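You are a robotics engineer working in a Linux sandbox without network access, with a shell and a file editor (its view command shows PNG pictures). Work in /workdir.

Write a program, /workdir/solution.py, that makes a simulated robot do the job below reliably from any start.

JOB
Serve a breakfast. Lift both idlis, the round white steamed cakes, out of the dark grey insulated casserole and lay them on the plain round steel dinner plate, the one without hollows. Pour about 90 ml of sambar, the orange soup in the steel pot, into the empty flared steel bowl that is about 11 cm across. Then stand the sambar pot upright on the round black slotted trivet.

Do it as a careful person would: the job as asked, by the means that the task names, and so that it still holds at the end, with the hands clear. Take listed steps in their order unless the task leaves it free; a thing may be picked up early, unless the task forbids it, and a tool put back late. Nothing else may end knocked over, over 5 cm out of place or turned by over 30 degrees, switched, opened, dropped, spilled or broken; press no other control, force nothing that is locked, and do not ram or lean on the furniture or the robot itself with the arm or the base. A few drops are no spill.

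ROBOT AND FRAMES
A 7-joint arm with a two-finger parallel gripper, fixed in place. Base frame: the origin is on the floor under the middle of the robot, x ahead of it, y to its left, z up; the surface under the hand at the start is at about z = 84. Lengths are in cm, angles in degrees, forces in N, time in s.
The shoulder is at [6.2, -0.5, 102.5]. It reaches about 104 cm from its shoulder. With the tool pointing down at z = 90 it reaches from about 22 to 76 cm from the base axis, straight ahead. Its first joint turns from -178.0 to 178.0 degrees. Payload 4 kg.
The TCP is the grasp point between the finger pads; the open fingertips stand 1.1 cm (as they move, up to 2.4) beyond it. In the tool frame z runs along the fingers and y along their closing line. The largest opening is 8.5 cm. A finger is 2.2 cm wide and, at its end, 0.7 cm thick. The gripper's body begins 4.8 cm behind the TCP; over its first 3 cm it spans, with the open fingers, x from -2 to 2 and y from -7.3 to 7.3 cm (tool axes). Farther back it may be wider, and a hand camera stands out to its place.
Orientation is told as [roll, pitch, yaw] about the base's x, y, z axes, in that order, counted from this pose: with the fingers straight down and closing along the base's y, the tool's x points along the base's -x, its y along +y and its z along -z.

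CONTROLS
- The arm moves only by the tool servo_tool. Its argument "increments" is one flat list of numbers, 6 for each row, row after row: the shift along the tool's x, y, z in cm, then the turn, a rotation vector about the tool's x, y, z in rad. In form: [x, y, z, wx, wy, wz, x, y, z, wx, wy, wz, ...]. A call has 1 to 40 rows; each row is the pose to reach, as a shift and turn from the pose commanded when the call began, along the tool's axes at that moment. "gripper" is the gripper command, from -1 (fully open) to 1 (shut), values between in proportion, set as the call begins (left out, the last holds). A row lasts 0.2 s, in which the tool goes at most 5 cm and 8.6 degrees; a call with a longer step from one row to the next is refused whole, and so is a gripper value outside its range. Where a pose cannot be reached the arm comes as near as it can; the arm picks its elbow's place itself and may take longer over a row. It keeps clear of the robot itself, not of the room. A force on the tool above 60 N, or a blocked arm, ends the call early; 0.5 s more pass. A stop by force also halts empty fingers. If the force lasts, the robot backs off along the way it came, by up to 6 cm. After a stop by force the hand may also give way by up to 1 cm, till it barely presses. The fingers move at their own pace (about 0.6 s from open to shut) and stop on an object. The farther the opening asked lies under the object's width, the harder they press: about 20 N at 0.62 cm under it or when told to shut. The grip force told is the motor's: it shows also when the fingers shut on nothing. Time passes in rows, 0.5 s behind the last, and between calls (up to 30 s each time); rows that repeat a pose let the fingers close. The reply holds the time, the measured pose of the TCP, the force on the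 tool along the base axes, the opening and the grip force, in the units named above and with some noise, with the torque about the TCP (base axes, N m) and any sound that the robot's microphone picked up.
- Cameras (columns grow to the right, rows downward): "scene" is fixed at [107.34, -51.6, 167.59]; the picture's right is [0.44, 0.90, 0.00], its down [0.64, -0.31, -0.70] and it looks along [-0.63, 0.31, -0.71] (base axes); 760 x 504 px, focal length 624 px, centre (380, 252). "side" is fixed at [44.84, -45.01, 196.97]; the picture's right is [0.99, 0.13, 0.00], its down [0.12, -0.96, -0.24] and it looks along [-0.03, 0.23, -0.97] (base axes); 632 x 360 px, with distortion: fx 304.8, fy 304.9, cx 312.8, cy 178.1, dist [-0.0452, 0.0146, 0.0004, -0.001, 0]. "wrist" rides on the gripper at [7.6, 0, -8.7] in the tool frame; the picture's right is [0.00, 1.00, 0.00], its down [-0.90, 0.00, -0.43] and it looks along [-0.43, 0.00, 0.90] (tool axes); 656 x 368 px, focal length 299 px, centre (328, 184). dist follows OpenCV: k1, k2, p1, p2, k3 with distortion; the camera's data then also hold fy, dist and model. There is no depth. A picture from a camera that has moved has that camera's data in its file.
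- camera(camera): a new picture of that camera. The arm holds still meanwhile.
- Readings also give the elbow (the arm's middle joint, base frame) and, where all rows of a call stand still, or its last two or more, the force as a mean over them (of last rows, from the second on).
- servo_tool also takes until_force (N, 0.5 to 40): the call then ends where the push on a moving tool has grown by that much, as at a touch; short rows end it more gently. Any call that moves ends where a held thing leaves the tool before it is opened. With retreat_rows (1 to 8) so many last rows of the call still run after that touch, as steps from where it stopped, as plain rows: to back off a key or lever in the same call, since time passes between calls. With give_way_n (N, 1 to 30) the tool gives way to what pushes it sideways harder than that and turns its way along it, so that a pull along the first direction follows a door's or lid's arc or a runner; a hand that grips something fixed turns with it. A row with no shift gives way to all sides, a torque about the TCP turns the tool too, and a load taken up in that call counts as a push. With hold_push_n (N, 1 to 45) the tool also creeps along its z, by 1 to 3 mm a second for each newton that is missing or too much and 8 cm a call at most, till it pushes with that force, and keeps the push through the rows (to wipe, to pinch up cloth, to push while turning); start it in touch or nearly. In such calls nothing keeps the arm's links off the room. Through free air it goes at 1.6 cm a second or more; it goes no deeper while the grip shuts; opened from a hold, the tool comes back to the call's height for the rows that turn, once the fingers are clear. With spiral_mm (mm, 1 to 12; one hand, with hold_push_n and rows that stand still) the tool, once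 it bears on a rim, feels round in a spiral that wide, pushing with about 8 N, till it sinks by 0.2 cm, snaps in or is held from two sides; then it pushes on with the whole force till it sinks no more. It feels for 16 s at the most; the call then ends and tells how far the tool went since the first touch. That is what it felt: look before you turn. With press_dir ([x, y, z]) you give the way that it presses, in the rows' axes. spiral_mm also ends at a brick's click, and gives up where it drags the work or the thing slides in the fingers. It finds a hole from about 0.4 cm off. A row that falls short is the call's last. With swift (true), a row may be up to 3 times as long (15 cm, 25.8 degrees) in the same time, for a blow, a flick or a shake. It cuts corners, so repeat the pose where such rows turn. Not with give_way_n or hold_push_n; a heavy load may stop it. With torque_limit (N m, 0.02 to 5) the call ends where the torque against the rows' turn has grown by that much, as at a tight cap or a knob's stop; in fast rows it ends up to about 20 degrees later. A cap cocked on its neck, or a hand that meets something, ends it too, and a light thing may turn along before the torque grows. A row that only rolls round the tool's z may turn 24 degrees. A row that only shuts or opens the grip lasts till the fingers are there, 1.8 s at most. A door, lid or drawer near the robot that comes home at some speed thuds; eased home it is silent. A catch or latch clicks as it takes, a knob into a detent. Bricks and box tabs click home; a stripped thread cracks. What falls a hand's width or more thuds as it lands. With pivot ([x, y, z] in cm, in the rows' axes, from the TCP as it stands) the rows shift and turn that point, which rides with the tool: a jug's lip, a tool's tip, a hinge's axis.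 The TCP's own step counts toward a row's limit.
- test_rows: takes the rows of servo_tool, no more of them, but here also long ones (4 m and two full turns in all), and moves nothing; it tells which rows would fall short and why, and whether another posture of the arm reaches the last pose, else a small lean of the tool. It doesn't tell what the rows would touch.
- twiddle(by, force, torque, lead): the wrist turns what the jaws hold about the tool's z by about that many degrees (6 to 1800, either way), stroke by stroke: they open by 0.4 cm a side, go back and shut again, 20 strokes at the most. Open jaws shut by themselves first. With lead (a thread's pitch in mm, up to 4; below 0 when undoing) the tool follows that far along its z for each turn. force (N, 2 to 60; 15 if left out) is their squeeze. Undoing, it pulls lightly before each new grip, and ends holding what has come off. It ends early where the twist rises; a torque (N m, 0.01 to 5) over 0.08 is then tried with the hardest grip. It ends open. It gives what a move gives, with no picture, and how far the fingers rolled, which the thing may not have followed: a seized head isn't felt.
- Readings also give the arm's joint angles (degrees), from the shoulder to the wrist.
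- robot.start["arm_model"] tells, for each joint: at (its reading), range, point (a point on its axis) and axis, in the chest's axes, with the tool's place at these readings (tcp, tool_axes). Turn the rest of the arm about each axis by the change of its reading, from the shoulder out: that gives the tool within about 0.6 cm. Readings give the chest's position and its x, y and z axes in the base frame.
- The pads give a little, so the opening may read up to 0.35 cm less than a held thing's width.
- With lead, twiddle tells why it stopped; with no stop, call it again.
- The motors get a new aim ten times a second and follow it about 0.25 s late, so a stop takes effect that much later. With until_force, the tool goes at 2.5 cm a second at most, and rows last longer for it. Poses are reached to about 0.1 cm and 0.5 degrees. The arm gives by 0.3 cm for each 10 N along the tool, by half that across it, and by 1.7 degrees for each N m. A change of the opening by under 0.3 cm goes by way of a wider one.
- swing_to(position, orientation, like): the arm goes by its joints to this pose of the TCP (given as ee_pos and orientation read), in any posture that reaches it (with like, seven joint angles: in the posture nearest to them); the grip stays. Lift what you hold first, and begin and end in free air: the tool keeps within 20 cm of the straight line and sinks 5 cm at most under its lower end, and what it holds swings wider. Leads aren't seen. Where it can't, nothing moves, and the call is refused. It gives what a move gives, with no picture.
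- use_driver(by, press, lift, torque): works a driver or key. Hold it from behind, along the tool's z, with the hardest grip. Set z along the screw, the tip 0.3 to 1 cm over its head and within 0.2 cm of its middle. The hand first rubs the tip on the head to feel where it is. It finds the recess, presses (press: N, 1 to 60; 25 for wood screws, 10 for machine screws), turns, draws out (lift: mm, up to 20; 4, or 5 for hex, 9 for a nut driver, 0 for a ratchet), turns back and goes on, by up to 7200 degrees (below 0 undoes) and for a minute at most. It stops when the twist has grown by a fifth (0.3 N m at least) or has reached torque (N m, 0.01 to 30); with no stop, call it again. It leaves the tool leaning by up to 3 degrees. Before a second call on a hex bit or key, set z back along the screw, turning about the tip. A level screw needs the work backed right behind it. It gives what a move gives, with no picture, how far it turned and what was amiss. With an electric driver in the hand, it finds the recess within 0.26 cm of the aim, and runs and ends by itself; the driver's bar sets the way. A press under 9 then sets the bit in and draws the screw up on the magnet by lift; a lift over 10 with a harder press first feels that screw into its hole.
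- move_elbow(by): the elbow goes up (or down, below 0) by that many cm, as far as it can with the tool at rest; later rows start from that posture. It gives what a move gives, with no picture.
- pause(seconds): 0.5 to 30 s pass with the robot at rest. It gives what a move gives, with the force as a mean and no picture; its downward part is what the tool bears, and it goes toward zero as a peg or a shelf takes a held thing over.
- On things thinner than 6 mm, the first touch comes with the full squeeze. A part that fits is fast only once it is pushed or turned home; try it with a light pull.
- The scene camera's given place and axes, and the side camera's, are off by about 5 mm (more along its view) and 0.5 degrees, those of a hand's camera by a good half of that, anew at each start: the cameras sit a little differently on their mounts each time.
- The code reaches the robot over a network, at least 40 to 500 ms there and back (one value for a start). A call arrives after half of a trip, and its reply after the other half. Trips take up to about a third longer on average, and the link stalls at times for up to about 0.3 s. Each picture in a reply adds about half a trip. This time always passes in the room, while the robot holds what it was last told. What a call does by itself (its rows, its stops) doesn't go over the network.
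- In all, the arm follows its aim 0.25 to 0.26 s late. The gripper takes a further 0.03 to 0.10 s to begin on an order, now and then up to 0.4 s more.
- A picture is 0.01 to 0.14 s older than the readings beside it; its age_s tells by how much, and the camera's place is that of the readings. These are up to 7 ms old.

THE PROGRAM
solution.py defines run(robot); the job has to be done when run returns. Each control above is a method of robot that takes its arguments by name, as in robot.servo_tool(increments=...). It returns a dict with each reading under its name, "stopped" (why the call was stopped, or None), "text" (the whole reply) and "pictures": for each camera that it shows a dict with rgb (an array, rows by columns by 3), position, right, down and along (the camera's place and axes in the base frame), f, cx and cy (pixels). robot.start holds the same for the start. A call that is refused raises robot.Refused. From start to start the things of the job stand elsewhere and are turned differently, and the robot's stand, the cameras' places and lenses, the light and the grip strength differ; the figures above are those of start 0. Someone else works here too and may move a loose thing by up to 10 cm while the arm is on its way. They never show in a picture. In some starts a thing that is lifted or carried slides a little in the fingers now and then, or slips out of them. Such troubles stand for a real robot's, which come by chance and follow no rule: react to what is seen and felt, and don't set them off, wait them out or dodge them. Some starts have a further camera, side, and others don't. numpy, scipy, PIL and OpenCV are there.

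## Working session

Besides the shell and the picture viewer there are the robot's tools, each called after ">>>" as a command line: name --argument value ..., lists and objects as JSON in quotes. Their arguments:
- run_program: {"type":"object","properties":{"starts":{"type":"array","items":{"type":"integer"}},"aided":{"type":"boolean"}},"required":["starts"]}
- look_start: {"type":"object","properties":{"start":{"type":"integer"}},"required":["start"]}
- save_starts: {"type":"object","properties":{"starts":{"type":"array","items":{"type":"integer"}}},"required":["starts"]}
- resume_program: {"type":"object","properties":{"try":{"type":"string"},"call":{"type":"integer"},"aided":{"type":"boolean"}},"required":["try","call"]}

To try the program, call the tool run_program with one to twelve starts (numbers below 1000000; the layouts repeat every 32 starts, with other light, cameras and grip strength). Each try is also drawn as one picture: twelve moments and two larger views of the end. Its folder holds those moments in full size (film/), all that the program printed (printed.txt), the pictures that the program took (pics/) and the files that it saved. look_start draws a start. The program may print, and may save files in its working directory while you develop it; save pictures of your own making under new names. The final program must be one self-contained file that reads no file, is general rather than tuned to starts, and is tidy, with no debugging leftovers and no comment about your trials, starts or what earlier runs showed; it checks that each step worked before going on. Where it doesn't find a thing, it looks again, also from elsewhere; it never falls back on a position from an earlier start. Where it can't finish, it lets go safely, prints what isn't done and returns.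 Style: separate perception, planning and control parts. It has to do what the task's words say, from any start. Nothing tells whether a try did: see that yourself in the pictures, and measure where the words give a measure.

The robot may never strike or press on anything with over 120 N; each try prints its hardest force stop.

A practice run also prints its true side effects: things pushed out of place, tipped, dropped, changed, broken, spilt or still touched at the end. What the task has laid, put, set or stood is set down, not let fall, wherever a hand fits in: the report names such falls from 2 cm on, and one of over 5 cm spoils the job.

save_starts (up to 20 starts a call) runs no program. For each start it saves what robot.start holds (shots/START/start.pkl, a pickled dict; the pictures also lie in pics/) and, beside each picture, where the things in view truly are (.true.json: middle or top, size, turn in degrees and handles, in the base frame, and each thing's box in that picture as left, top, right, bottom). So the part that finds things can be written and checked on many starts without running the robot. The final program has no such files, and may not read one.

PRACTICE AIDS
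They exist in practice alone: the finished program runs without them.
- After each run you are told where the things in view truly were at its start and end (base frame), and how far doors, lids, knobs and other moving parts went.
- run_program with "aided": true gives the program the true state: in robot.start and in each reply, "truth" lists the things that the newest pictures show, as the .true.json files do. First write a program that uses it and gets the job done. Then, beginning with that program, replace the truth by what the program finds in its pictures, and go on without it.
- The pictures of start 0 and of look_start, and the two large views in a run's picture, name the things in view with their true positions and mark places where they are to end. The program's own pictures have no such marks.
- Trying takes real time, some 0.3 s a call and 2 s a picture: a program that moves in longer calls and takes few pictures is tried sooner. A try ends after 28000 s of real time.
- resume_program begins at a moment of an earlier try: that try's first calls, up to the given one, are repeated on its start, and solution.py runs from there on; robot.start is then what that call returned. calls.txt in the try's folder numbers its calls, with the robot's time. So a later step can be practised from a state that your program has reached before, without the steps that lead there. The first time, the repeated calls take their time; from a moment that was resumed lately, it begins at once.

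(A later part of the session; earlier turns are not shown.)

View /workdir/dev/m_scene0.jpg

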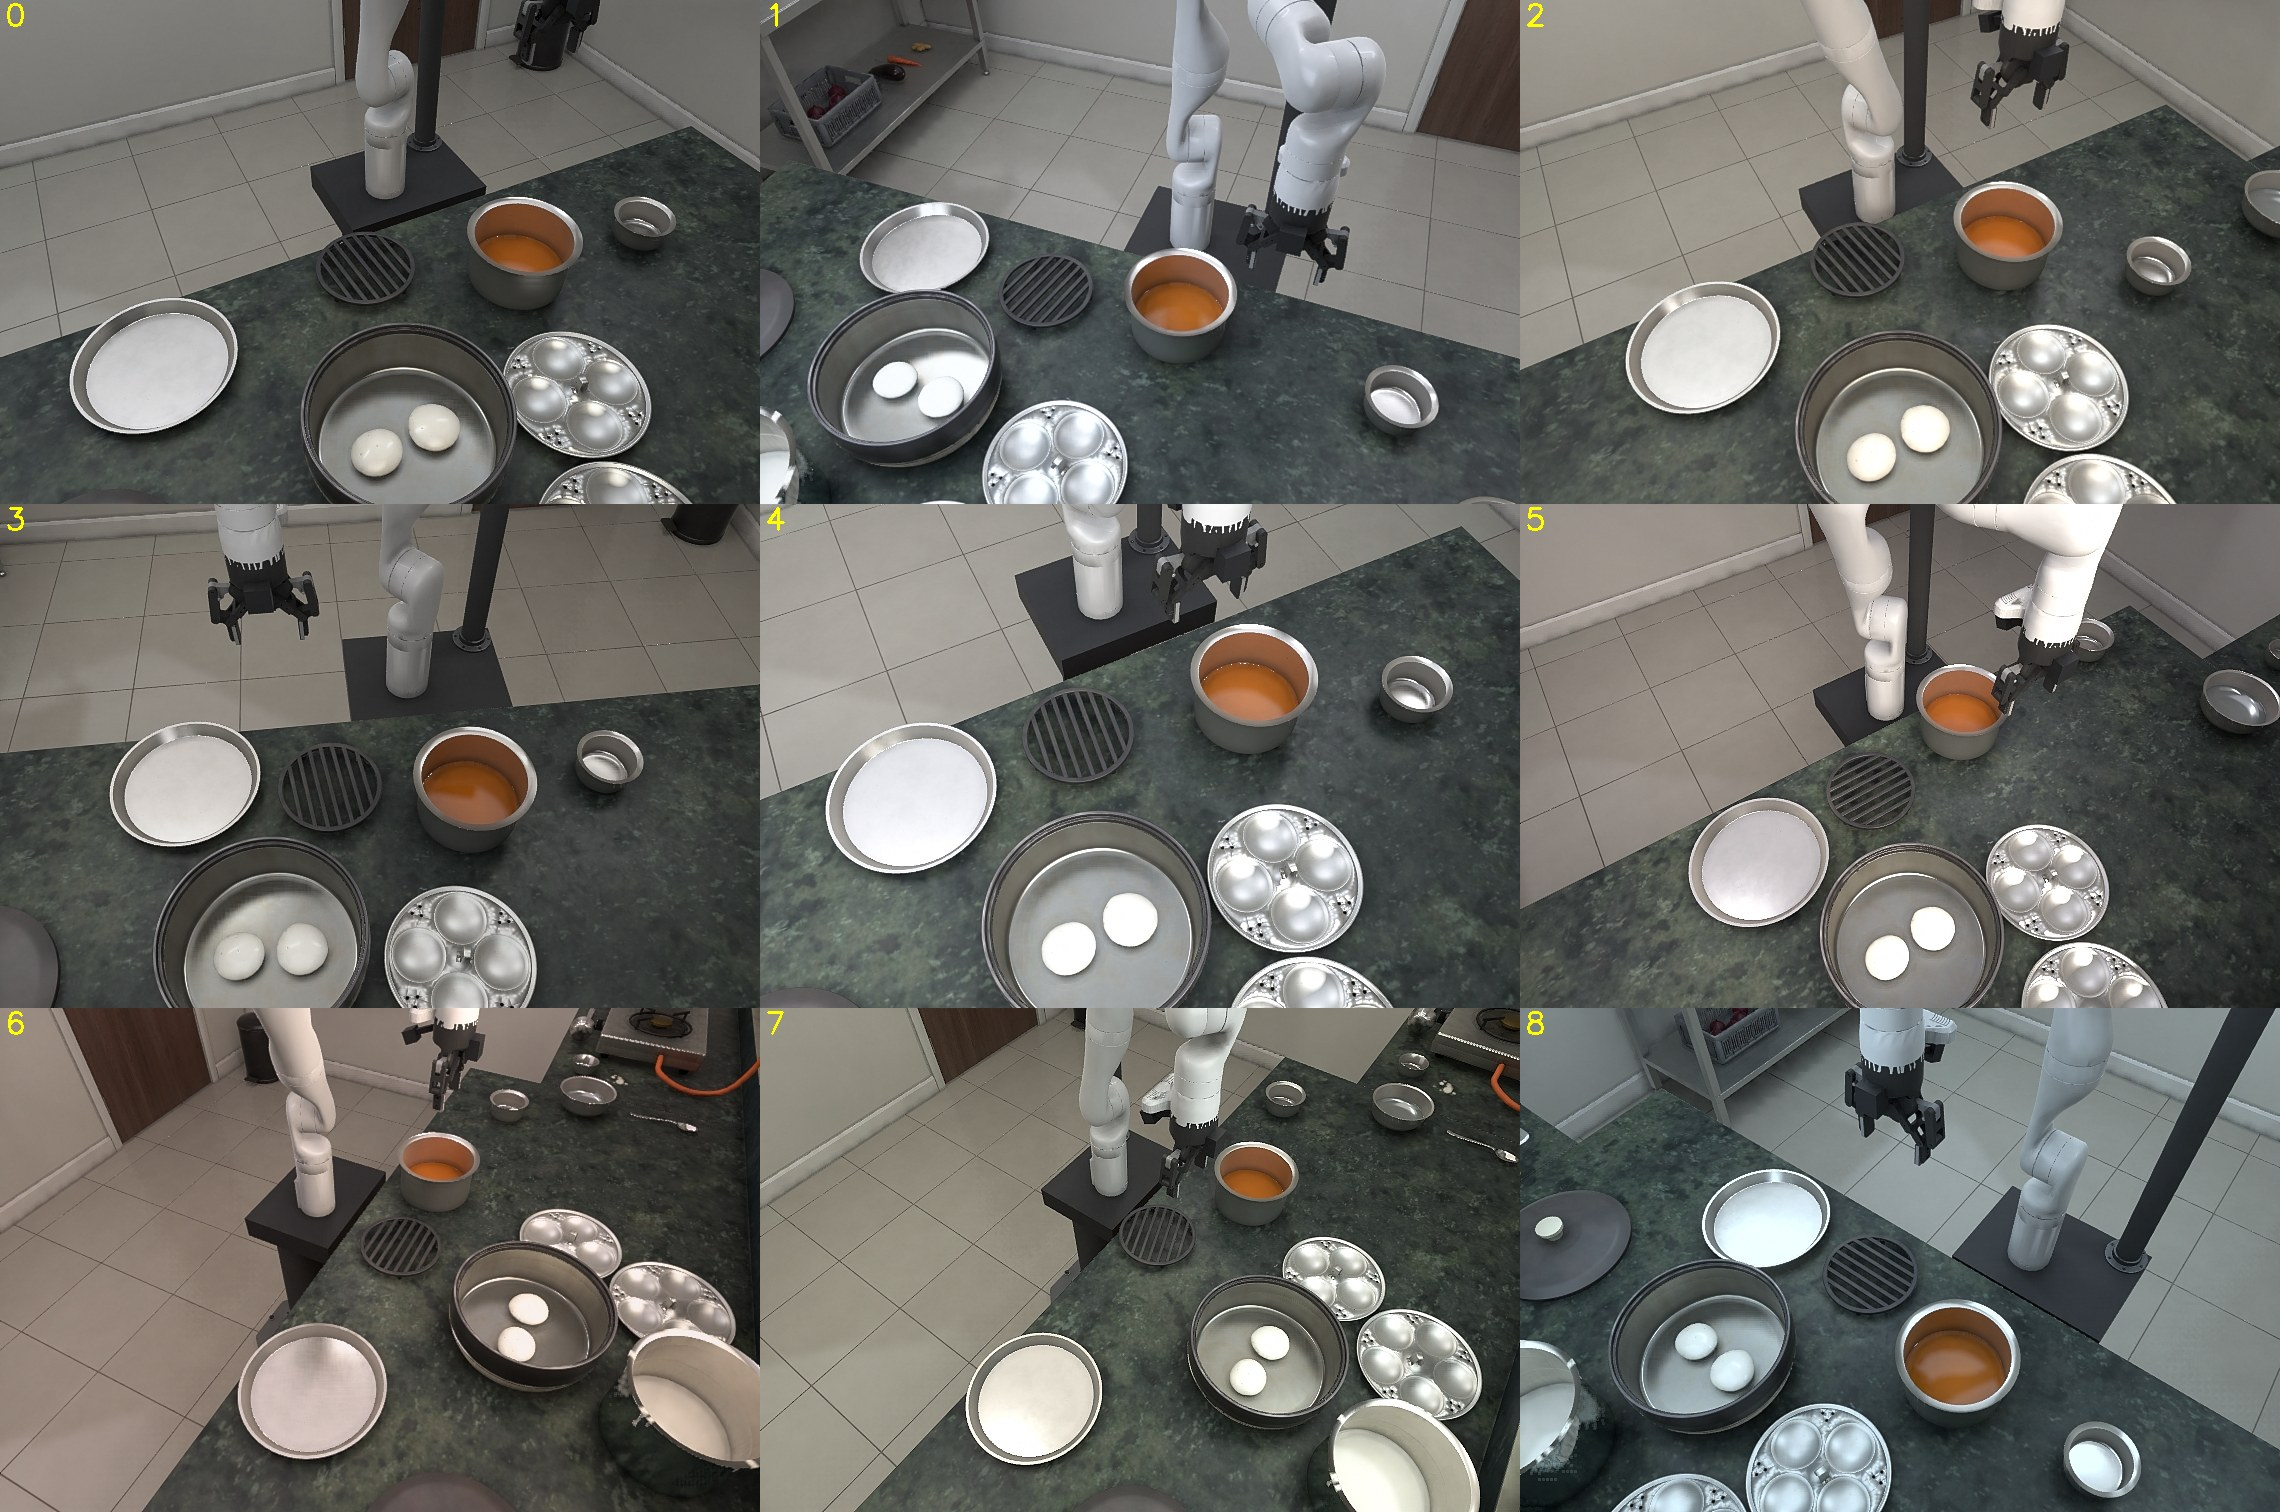

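View /workdir/dev/m_side0.jpg

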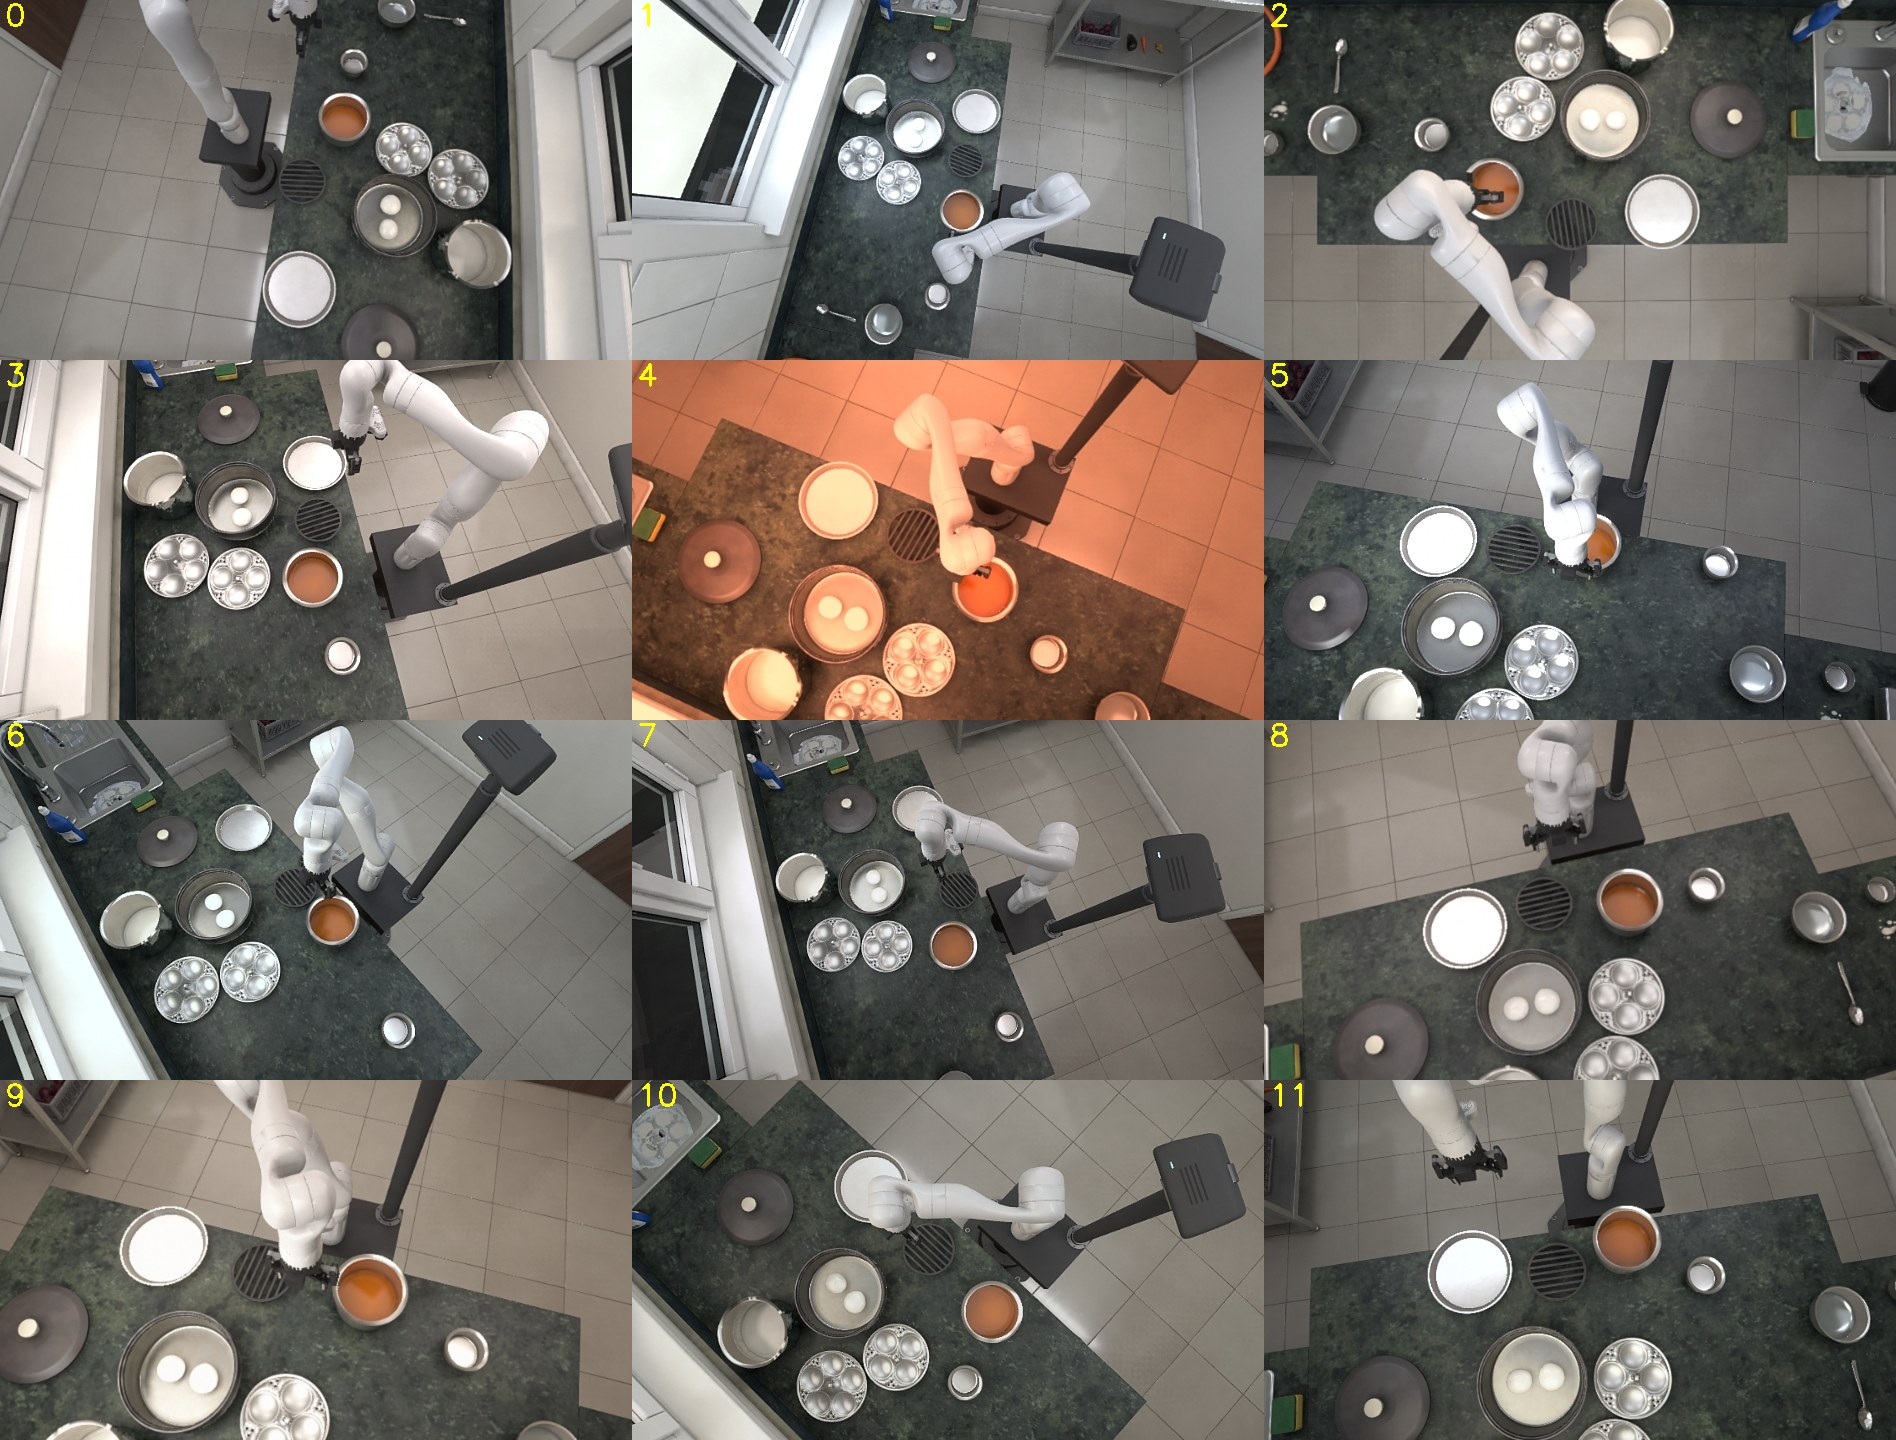

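View /workdir/dev/m_wrist0.jpg

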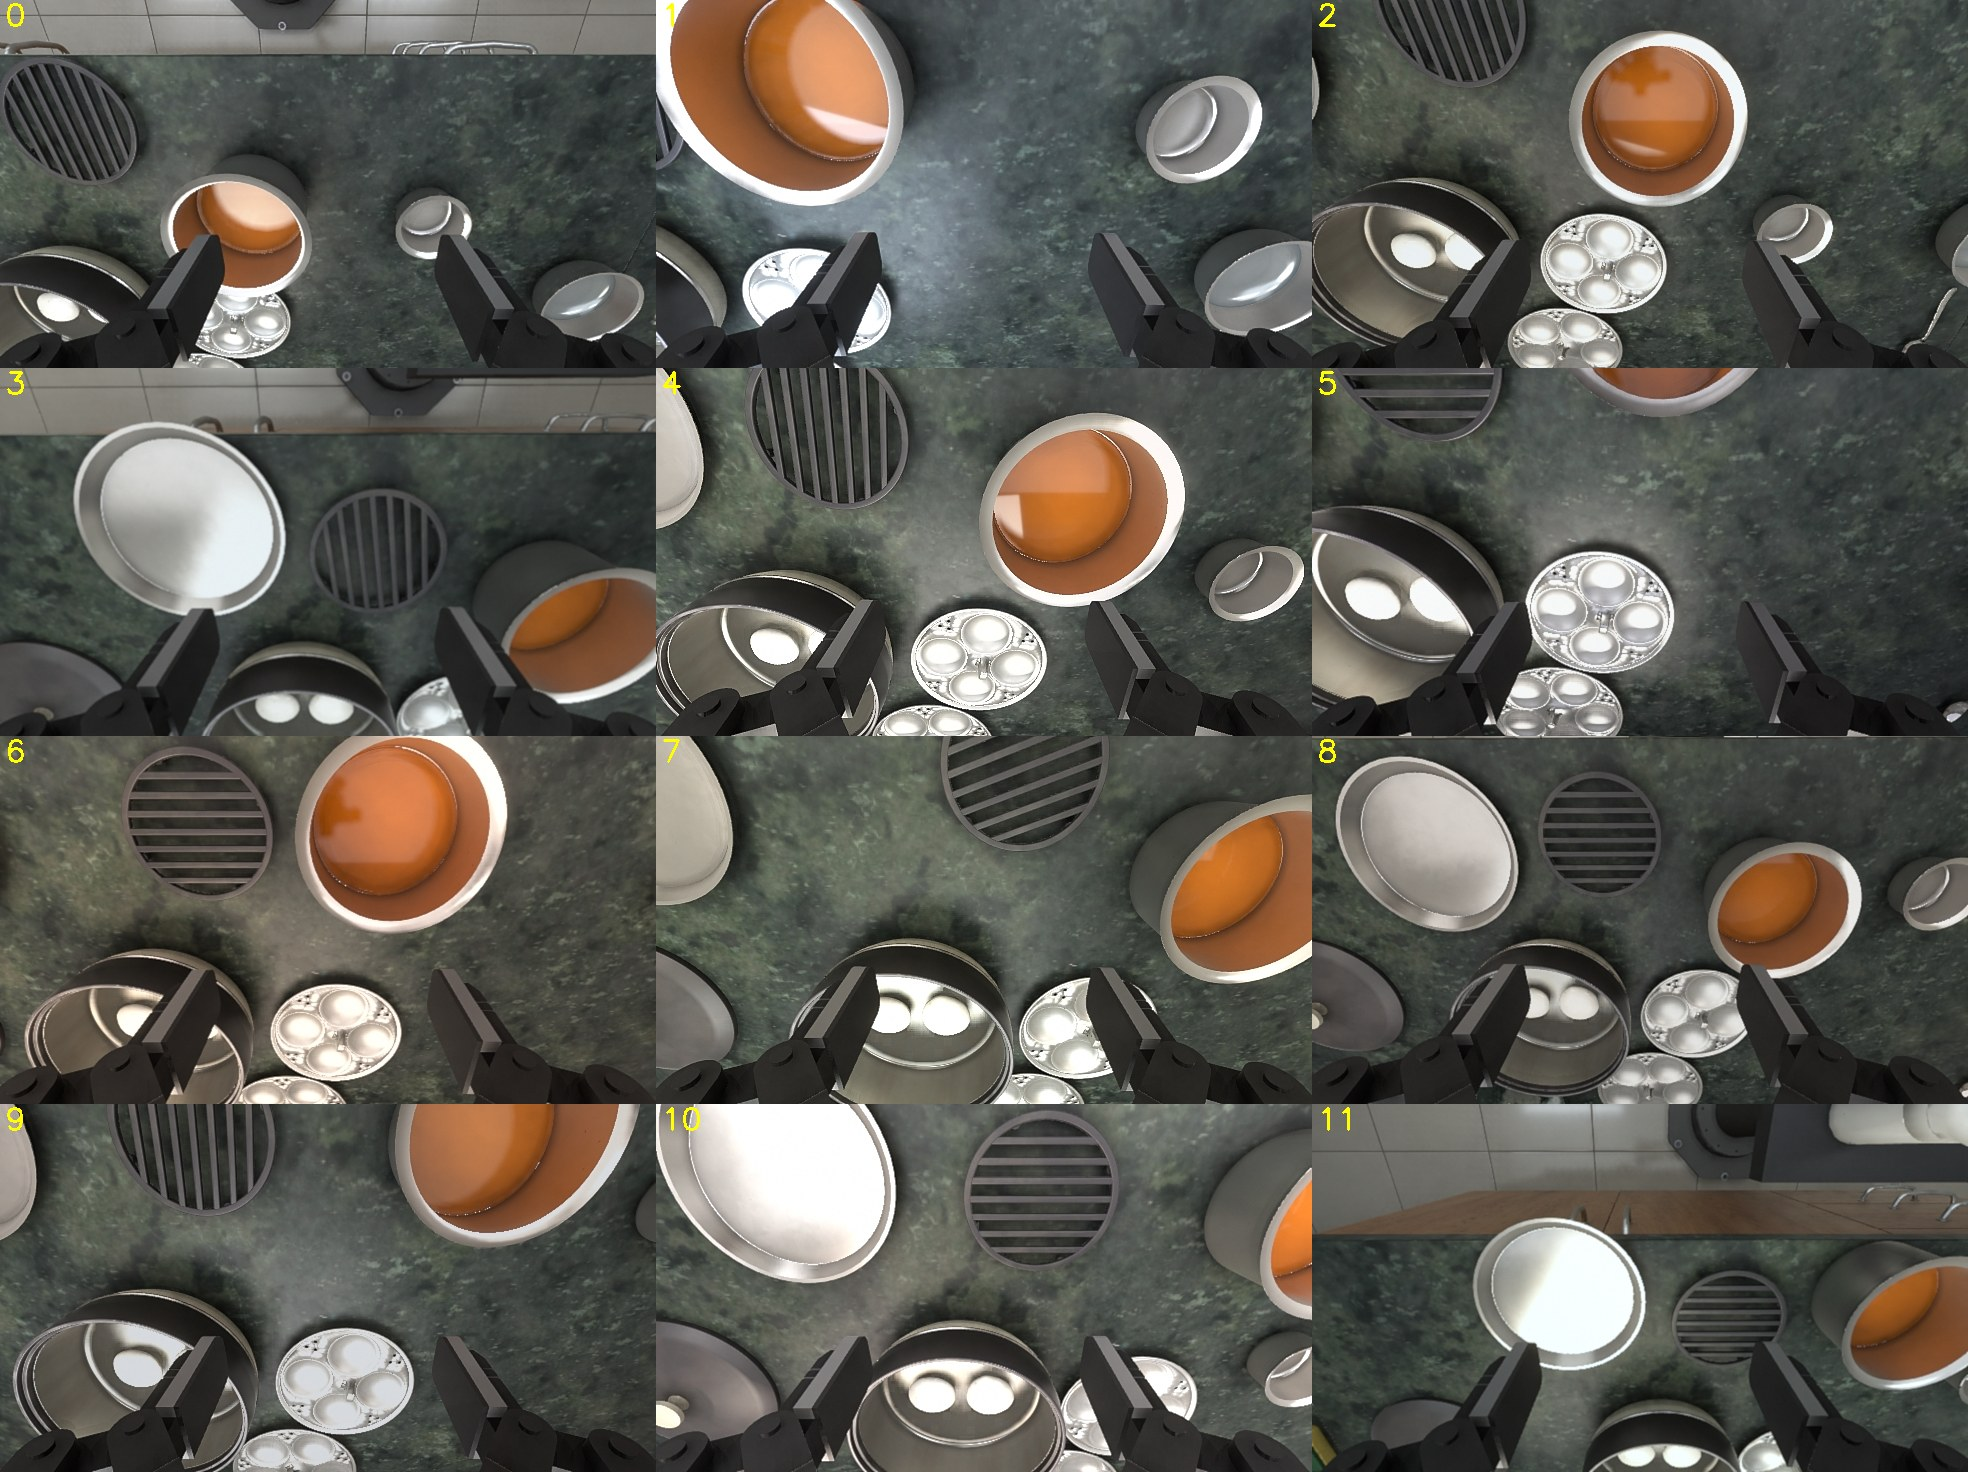

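View /workdir/dev/m_scene2.jpg

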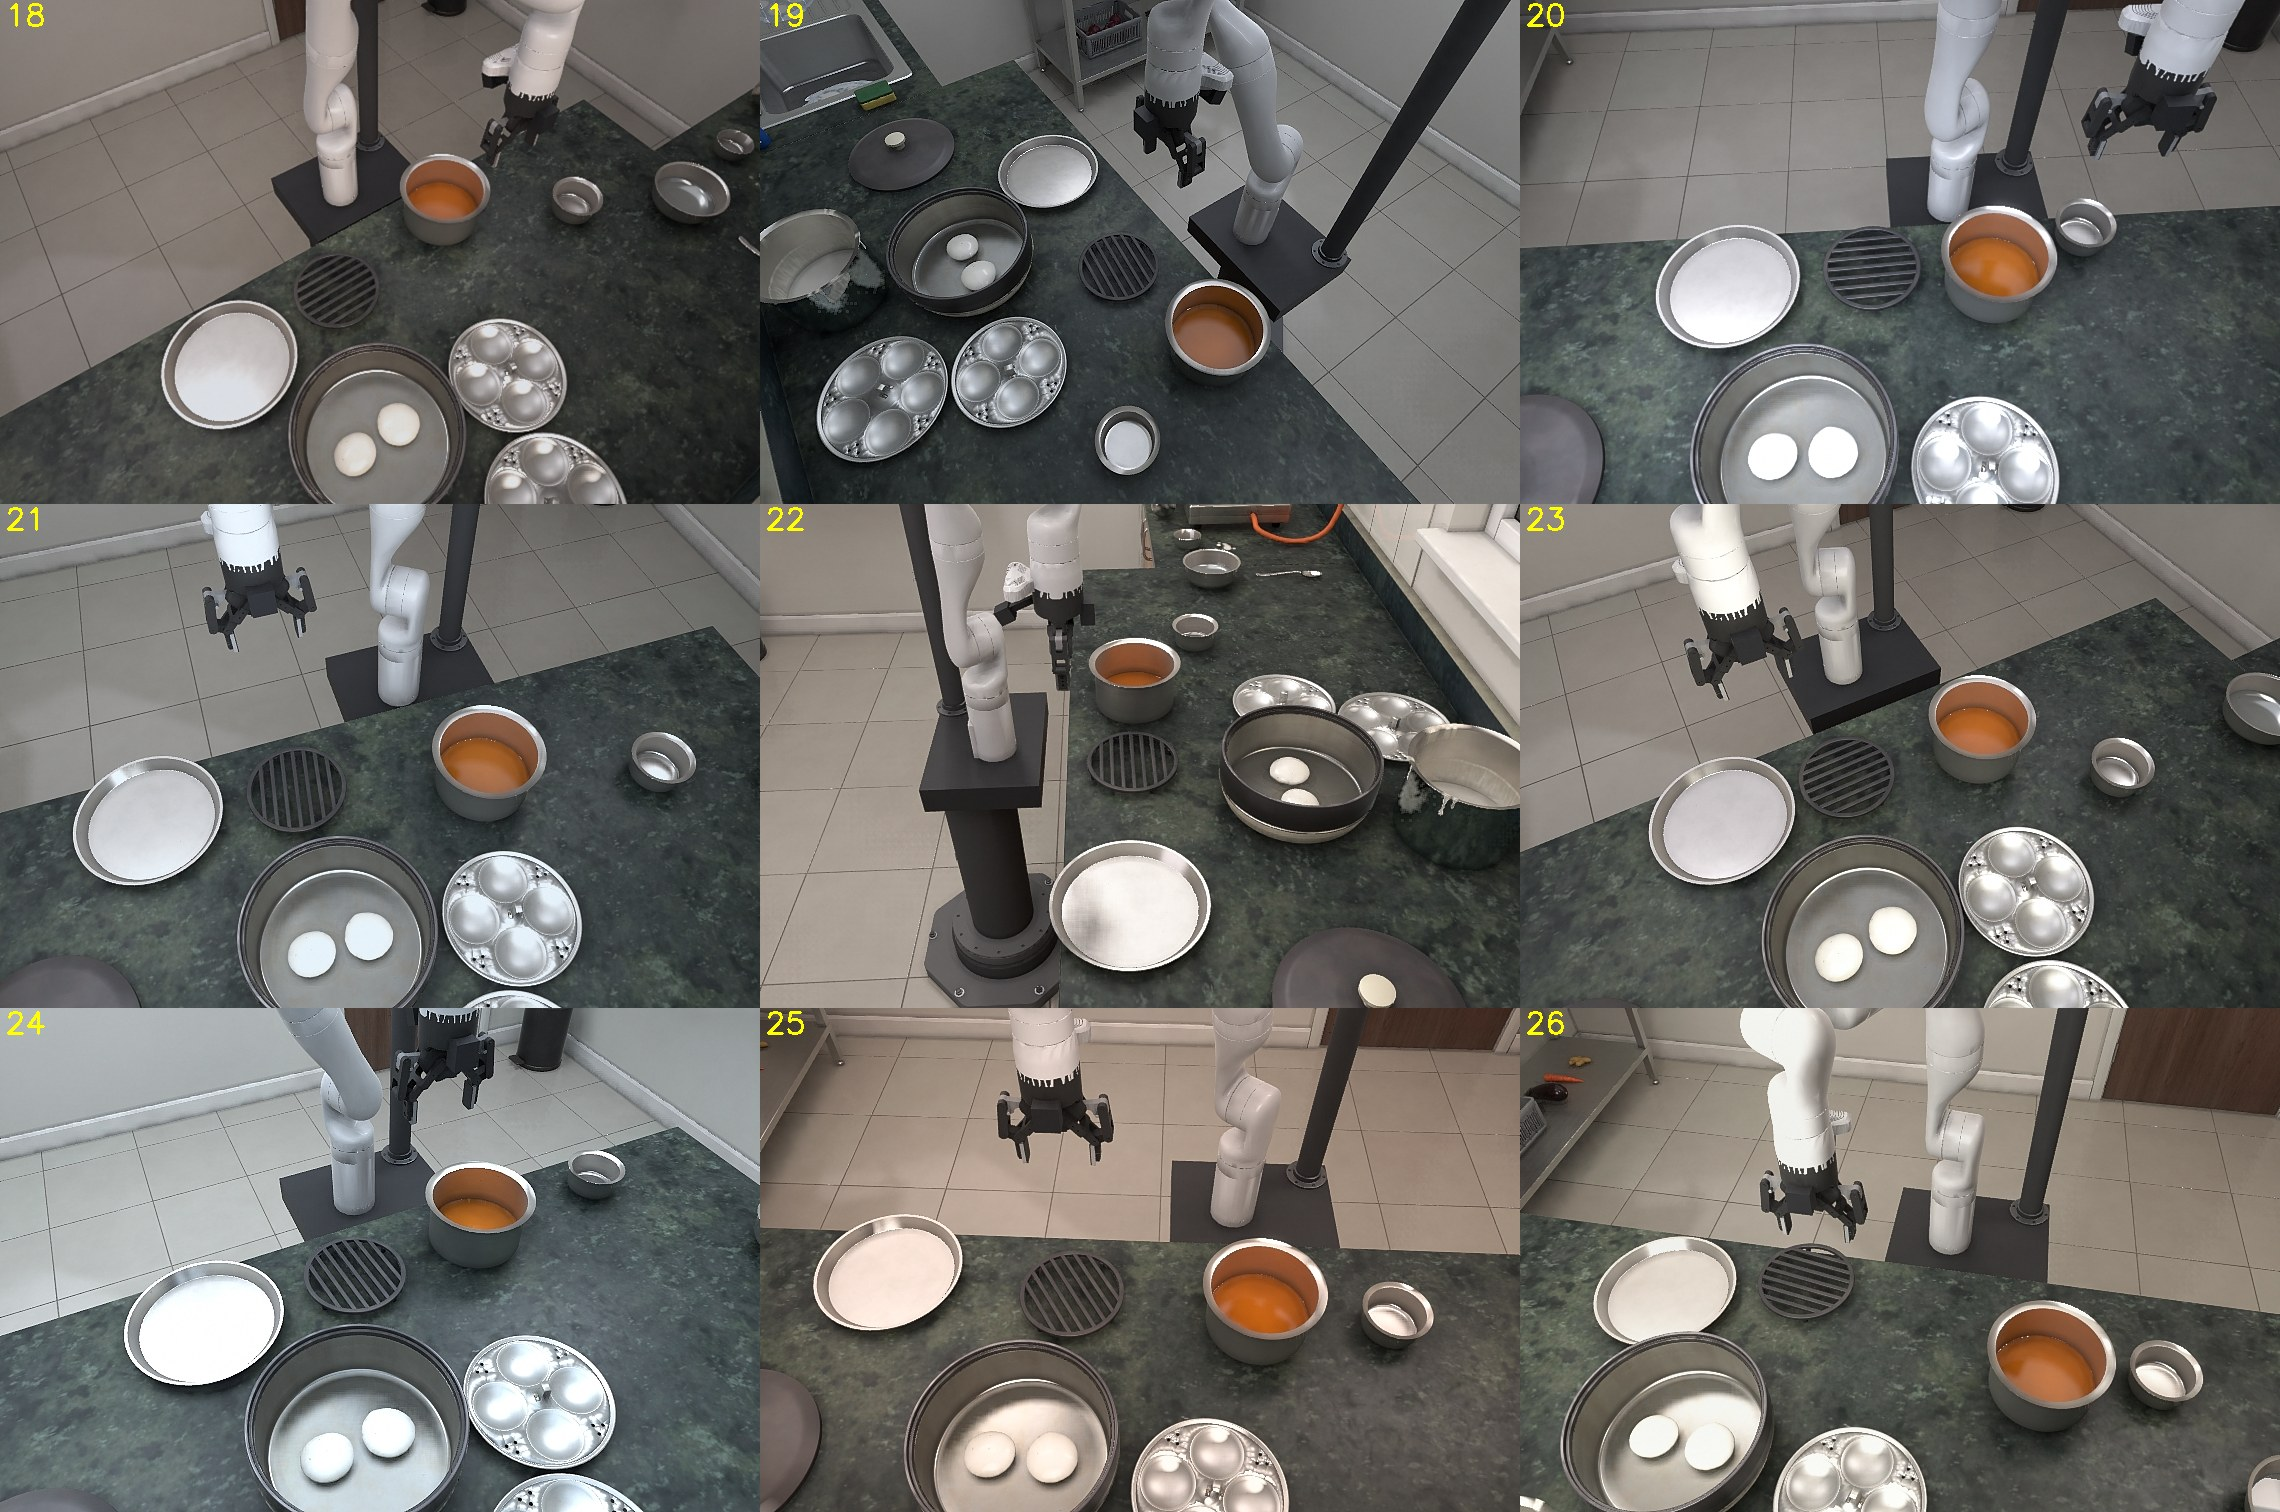

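```bash
cd /workdir; cat > dev/base.py <<'E'
import numpy as np, cv2, pickle, os, time
from scipy.spatial.transform import Rotation as Rot
R0=np.diag([-1.,1.,-1.])
def R_of(o): return Rot.from_euler('xyz',o,degrees=True).as_matrix()@R0
def rot(axis,deg):
    a=np.asarray(axis,float); return Rot.from_rotvec(a/np.linalg.norm(a)*np.radians(deg)).as_matrix()
def down(yaw): return rot([0,0,1],yaw)@R0
class Arm:
    def __init__(s,robot):
        s.r=robot; s.take(robot.start); s.n=0; s.log=[]
    def take(s,rep):
        s.rep=rep; s.p=np.array(rep['ee_pos'],float); s.R=R_of(rep['orientation']); return rep
    def rows(s,poses):
        out=[]
        for p,R in poses:
            out+=list(s.R.T@(np.asarray(p)-s.p))+list(Rot.from_matrix(s.R.T@R).as_rotvec())
        return [float(v) for v in out]
    def line(s,p,R=None,step=3.,turn=6.,p0=None,Ra=None):
        R=s.R if R is None else R; p=np.asarray(p,float)
        p0=s.p if p0 is None else p0; Ra=s.R if Ra is None else Ra
        w=Rot.from_matrix(Ra.T@R).as_rotvec()
        n=int(max(1,np.ceil(np.linalg.norm(p-p0)/step),np.ceil(np.degrees(np.linalg.norm(w))/turn)))
        return [(p0+(p-p0)*t,Ra@Rot.from_rotvec(w*t).as_matrix()) for t in np.arange(1,n+1)/n]
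    def follow(s,poses,**k):
        for i in range(0,len(poses),40):
            rep=s.take(s.r.servo_tool(increments=s.rows(poses[i:i+40]),**k))
            if rep['stopped']: print('STOP',rep['stopped']); break
        return rep
    def move(s,p,R=None,step=3.,turn=6.,**k): return s.follow(s.line(p,R,step,turn),**k)
    def grip(s,g,n=4): return s.take(s.r.servo_tool(increments=[0.]*6*n,gripper=g))
    def pause(s,t): return s.take(s.r.pause(seconds=t))
    def cam(s,c='wrist',tag=''):
        rep=s.take(s.r.camera(camera=c)); s.log.append((tag,c,rep)); return rep['pictures'][c]
    def show(s,tag=''):
        r=s.rep; print(tag,r['time_s'],r['ee_pos'],r['orientation'],'F',r['ft_force'],'T',r['wrist_torque'],'w',r['gripper_width'],r['finger_force'],r['stopped'])
    def save(s): pickle.dump(s.log,open('log.pkl','wb'))
def things(rep,name): return [t for t in (rep['truth'] if isinstance(rep['truth'],list) else rep['truth']['things']) if name in t['name']]
def look_R(eye,target,yaw):
    """tool pose so that wrist camera at eye looks at target"""
    a=np.asarray(target,float)-eye; a/=np.linalg.norm(a)
    r=rot([0,0,1],yaw)@np.array([0,1.,0]); r-=a*(r@a); r/=np.linalg.norm(r); d=np.cross(a,r)
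    C=np.array([[0,1,0],[-.9026,0,-.4307],[-.4307,0,.9026]]).T
    R=np.array([r,d,a]).T@C.T
    R=Rot.from_matrix(R).as_matrix()
    return np.asarray(eye)-R@np.array([7.6,0,-8.7]),R
E
cat > solution.py <<'E'
import sys,os
sys.path.insert(0,'/workdir/dev')
from base import *
def run(robot):
    print(os.getcwd(), robot.start.keys()); print(robot.start['truth'])
    a=Arm(robot)
    pot=np.array(things(robot.start,'sambar')[0]['centre']); bowl=np.array(things(robot.start,'flared')[0]['centre'])
    t=time.time()
    r=a.move(a.p+[0,0,2]); print(r['text'], r.keys(), list(r['pictures']), time.time()-t)
    for T in (0.5,0.5,0.5,2,2,2,2,5,5,5,5):
        r=a.pause(T); a.show(T)
    print(r['text'])
    for tag,eye,tg in (('pot top',pot+[-3,0,26],pot+[0,0,0]),('pot obl',pot+[-14,0,24],pot+[2,0,0]),('bowl top',bowl+[-2,0,22],bowl),('bowl obl',bowl+[-10,0,20],bowl+[2,0,0]),('cas',np.array([60,-29,120.]),[70.7,-29,86])):
        p,R=look_R(np.array(eye),tg,0)
        a.move([p[0],p[1],max(p[2],110)],R); a.move(p,R); a.show(tag); print(p); a.cam('wrist',tag); a.move(a.p+[0,0,8])
    print(robot.test_rows(increments=a.rows([(np.array([70.7,-38.5,86.3]),down(0))])))
    a.save()
E
```

```text
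(no output)
```

>>> run_program --starts '[0]' --aided true

```text
start 0: the program crashed; ended at 43 s after 15 calls; force stops 0; side effects: none; picture: runs/003_start0/film.png
truly, at the start (base frame, cm): idli middle [70.9, -24.6, 86.5]; steel plate top [41.4, -58.0, 84.1], turned 86.0 degrees; idli middle [70.7, -33.5, 86.5]; sambar pot middle [49.9, 4.3, 89.4], turned 94.0 degrees; flared coffee bowl middle [51.5, 31.7, 86.7], turned 25.0 degrees; trivet top [37.1, -19.6, 85.8], turned 5.0 degrees
truly, at the end (base frame, cm): idli middle [70.9, -24.6, 86.5]; steel plate top [41.4, -58.0, 84.1], turned 86.0 degrees; idli middle [70.7, -33.5, 86.5]; sambar pot middle [49.9, 4.3, 89.4], turned 94.0 degrees; flared coffee bowl middle [51.5, 31.7, 86.7], turned 25.0 degrees; trivet top [37.1, -19.6, 85.8], turned 5.0 degrees; small idli plate middle [74.6, -2.1, 86.2], turned -90.0 degrees; trivet middle [37.1, -19.6, 84.9], turned 5.0 degrees; insulated casserole middle [70.7, -29.1, 89.5], turned -90.0 degrees
, 119.89] [0.0, 0.0, 0.0] F [-0.1, -0.1, -0.3] T [0.0, 0.0, -0.01] w 8.52 0.1 None
0.5 3.5 [33.96, 16.16, 119.89] [0.0, 0.0, 0.0] F [0.3, -0.1, 0.2] T [-0.02, 0.02, -0.02] w 8.52 0.0 None
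0.5 4.7 [33.96, 16.16, 119.89] [0.0, 0.0, 0.0] F [0.0, -0.4, 0.1] T [0.0, 0.01, -0.01] w 8.52 0.0 None
2 7.5 [33.96, 16.16, 119.89] [0.0, 0.0, 0.0] F [-0.4, 0.2, 0.3] T [0.01, -0.02, -0.02] w 8.52 0.0 None
2 10.2 [33.96, 16.16, 119.89] [0.0, 0.0, 0.0] F [-0.9, 0.7, -0.1] T [-0.01, 0.0, -0.03] w 8.52 0.0 None
2 13.1 [33.96, 16.16, 119.89] [0.0, 0.0, 0.0] F [-0.7, -0.6, 0.4] T [0.02, 0.06, 0.0] w 8.52 0.1 None
2 15.8 [33.96, 16.16, 119.89] [0.0, 0.0, 0.0] F [-0.2, 0.2, 0.2] T [0.02, 0.0, 0.0] w 8.52 0.1 None
5 21.6 [33.96, 16.16, 119.89] [0.0, 0.0, 0.0] F [-0.2, -0.3, -1.2] T [-0.03, -0.02, 0.01] w 8.52 0.0 None
5 27.4 [33.96, 16.16, 119.89] [0.0, 0.0, 0.0] F [0.1, -0.3, -0.8] T [-0.02, 0.02, 0.01] w 8.52 0.1 None
5 33.1 [33.96, 16.16, 119.89] [0.0, 0.0, 0.0] F [-1.5, 0.5, 0.8] T [-0.01, -0.05, 0.02] w 8.52 0.0 None
5 38.9 [33.96, 16.16, 119.89] [0.0, 0.0, 0.0] F [-0.3, 1.0, 0.3] T [0.0, 0.0, -0.01] w 8.52 0.1 None
time_s: 38.9
ee_pos: [33.96, 16.16, 119.89]
orientation: [0.0, 0.0, 0.0]
ft_force: [-0.3, 1.0, 0.3]
mean force: [0.07, 0.15, -0.01]
wrist_torque: [0.0, 0.0, -0.01]
gripper_width: 8.52
finger_force: 0.1
joint angles: [19.6, 2.4, -10.8, 76.1, 0.5, 101.6, 149.7]
elbow: [7.8, -0.16, 144.65]
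chest position: [0.01, -0.01, 102.48]
chest axes: [[1.0, 0.0, 0.0], [0.0, 1.0, 0.0], [0.0, 0.0, 1.0]]
pot top 42.5 [51.29, 4.32, 104.67] [-0.3, 18.8, -0.1] F [-0.2, -0.1, 0.1] T [-0.01, -0.02, 0.01] w 8.52 0.2 None
[ 51.26704193   4.3        104.70519075]
Traceback (most recent call last):
  File "solution.py", line 15, in run
    a.move([p[0],p[1],max(p[2],110)],R); a.move(p,R); a.show(tag); print(p); a.cam('wrist',tag); a.move(a.p+[0,0,8])
                                                                             ~~~~~^^^^^^^^^^^^^
  File "/workdir/dev/base.py", line 33, in cam
    rep=s.take(s.r.camera(camera=c)); s.log.append((tag,c,rep)); return rep['pictures'][c]
  File "/workdir/dev/base.py", line 12, in take
    s.rep=rep; s.p=np.array(rep['ee_pos'],float); s.R=R_of(rep['orientation']); return rep
                            ~~~^^^^^^^^^^
KeyError: 'ee_pos'
```

```bash
cd /workdir; ls -R runs | head -40; head -c 3500 runs/003_start0/printed.txt; cat runs/003_start0/calls.txt | cut -c1-200
```

```text
runs:
003_start0

runs/003_start0:
calls.txt
film
film.png
pics
printed.txt
solution.py

runs/003_start0/film:
00_0s.png
01_8s.png
02_8s.png
03_13s.png
04_22s.png
05_22s.png
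06_27s.png
07_27s.png
08_33s.png
09_39s.png
10_39s.png
11_43s.png

runs/003_start0/pics:
000_scene.json
000_scene.png
000_side.json
000_side.png
000_wrist.json
000_wrist.png
021_wrist.json
021_wrist.png
/workdir/runs/003_start0 dict_keys(['stopped', 'text', 'time_s', 'ee_pos', 'orientation', 'ft_force', 'wrist_torque', 'gripper_width', 'finger_force', 'joint angles', 'elbow', 'chest position', 'chest axes', 'truth', 'pictures', 'arm_model'])
[{'name': 'idli', 'centre': [70.9, -24.6, 86.5], 'corners': [[74.4, -24.6, 86.4], [70.7, -20.9, 86.4], [67.0, -24.6, 86.2], [70.7, -28.3, 86.3]], 'top_z': 87.8}, {'name': 'steel plate', 'top': [41.4, -58.0, 84.1], 'size': [14.5, 14.5], 'yaw': 86.0}, {'name': 'idli', 'centre': [70.7, -33.5, 86.5], 'corners': [[74.0, -33.7, 86.4], [70.6, -30.0, 86.5], [67.3, -33.7, 86.2], [70.6, -37.4, 86.1]], 'top_z': 87.7}, {'name': 'sambar pot', 'centre': [49.9, 4.3, 89.4], 'size': [19.4, 19.4, 10.9], 'yaw': 94.0, 'tilt': 0, 'foot_top_z': [84.0, 94.9]}, {'name': 'flared coffee bowl', 'centre': [51.5, 31.7, 86.7], 'size': [11.2, 11.2, 5.5], 'yaw': 25.0, 'tilt': 0, 'foot_top_z': [84.0, 89.5]}, {'name': 'trivet', 'top': [37.1, -19.6, 85.8], 'size': [12.2, 12.2], 'yaw': 5.0}]
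time_s: 0.9
ee_pos: [33.96, 16.16, 119.89]
orientation: [0.0, -0.1, 0.0]
ft_force: [-0.5, 0.4, 0.4]
wrist_torque: [0.0, 0.02, 0.0]
gripper_width: 8.52
finger_force: 0.0
joint angles: [19.6, 2.3, -10.8, 76.1, 0.4, 101.5, 149.7]
elbow: [7.8, -0.16, 144.65]
joints allow a turn about the tool's z of: [320.0, -20.0]
chest position: [0.01, -0.01, 102.48]
chest axes: [[1.0, 0.0, 0.0], [0.0, 1.0, 0.0], [0.0, 0.0, 1.0]] dict_keys(['stopped', 'text', 'time_s', 'ee_pos', 'orientation', 'ft_force', 'wrist_torque', 'gripper_width', 'finger_force', 'joint angles', 'elbow', "joints allow a turn about the tool's z of", 'chest position', 'chest axes', 'truth', 'pictures']) [] 0.7496316432952881
0.5 2.2 [33.96, 16.16, 119.89] [0.0, 0.0, 0.0] F [-0.1, -0.1, -0.3] T [0.0, 0.0, -0.01] w 8.52 0.1 None
0.5 3.5 [33.96, 16.16, 119.89] [0.0, 0.0, 0.0] F [0.3, -0.1, 0.2] T [-0.02, 0.02, -0.02] w 8.52 0.0 None
0.5 4.7 [33.96, 16.16, 119.89] [0.0, 0.0, 0.0] F [0.0, -0.4, 0.1] T [0.0, 0.01, -0.01] w 8.52 0.0 None
2 7.5 [33.96, 16.16, 119.89] [0.0, 0.0, 0.0] F [-0.4, 0.2, 0.3] T [0.01, -0.02, -0.02] w 8.52 0.0 None
2 10.2 [33.96, 16.16, 119.89] [0.0, 0.0, 0.0] F [-0.9, 0.7, -0.1] T [-0.01, 0.0, -0.03] w 8.52 0.0 None
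2 13.1 [33.96, 16.16, 119.89] [0.0, 0.0, 0.0] F [-0.7, -0.6, 0.4] T [0.02, 0.06, 0.0] w 8.52 0.1 None
2 15.8 [33.96, 16.16, 119.89] [0.0, 0.0, 0.0] F [-0.2, 0.2, 0.2] T [0.02, 0.0, 0.0] w 8.52 0.1 None
5 21.6 [33.96, 16.16, 119.89] [0.0, 0.0, 0.0] F [-0.2, -0.3, -1.2] T [-0.03, -0.02, 0.01] w 8.52 0.0 None
5 27.4 [33.96, 16.16, 119.89] [0.0, 0.0, 0.0] F [0.1, -0.3, -0.8] T [-0.02, 0.02, 0.01] w 8.52 0.1 None
5 33.1 [33.96, 16.16, 119.89] [0.0, 0.0, 0.0] F [-1.5, 0.5, 0.8] T [-0.01, -0.05, 0.02] w 8.52 0.0 None
5 38.9 [33.96, 16.16, 119.89] [0.0, 0.0, 0.0] F [-0.3, 1.0, 0.3] T [0.0, 0.0, -0.01] w 8.52 0.1 None
time_s: 38.9
ee_pos: [33.96, 16.16, 119.89]
orientation: [0.0, 0.0, 0.0]
ft_force: [-0.3, 1.0, 0.3]
mean force: [0.07, 0.15, -0.01]
wrist_torque: [0.0, 0.0, -0.01]
gripper_width: 8.52
finger_force: 0.1
joint angles: [19.6, 2.4, -10.8, 76.1, 0.5, 101.6, 149.7]
elbow: [7.8, -0.16, 144.65]
chest position: [0.01, -0.01, 102.48]
chest axes: [[1.0, 0.0, 0.0], [0.0, 1.0, 0.0], [0.0, 0.0, 1.0]]
pot top 42.5 [51.29, 4.32, 104.67] [-0.3, 18.8, -0.1] F [-0.2, -0.1, 0.1] T [-0.01, -0.02, 0.01] w 8.52 0.2 None
[ 51.26704193   4.3        104.70519075]
Traceback (most recent call last):
2 2.2 s pause
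3 3.5 s pause
4 4.7 s pause
5 7.5 s pause
6 10.2 s pause
7 13.1 s pause
8 15.8 s pause
9 21.6 s pause
10 27.4 s pause
11 33.1 s pause
12 38.9 s pause
13 41.3 s servo_tool
14 42.5 s servo_tool
15 42.7 s camera
```

```bash
cd /workdir; python3 - <<'E'
s=open('dev/base.py').read()
s=s.replace("rep=s.take(s.r.camera(camera=c)); s.log.append((tag,c,rep)); return","rep=s.r.camera(camera=c); s.log.append((tag,c,rep,s.rep)); return")
s=s.replace("r['finger_force'],r['stopped'])","r['finger_force'],r['stopped'],r.get('mean force',''))")
open('dev/base.py','w').write(s)
s=open('solution.py').read()
s=s.replace("print(os.getcwd(), robot.start.keys()); print(robot.start['truth'])","pass").replace("print(r['text'], r.keys(), list(r['pictures']), time.time()-t)","pass")
s=s.replace("(0.5,0.5,0.5,2,2,2,2,5,5,5,5)","(0.5,0.5,0.5,0.5,2,2,2,2,5,5,5,5,15,15,15,15)").replace("r=a.pause(T); a.show(T)","t=time.time(); r=a.pause(T); print(T,r['mean force'],r['wrist_torque'],round(time.time()-t,2))").replace("    print(r['text'])\n","")
s=s.replace("    a.save()","    a.save(); print(a.log[-1][2]['text'])")
open('solution.py','w').write(s)
E
```

```text
(no output)
```

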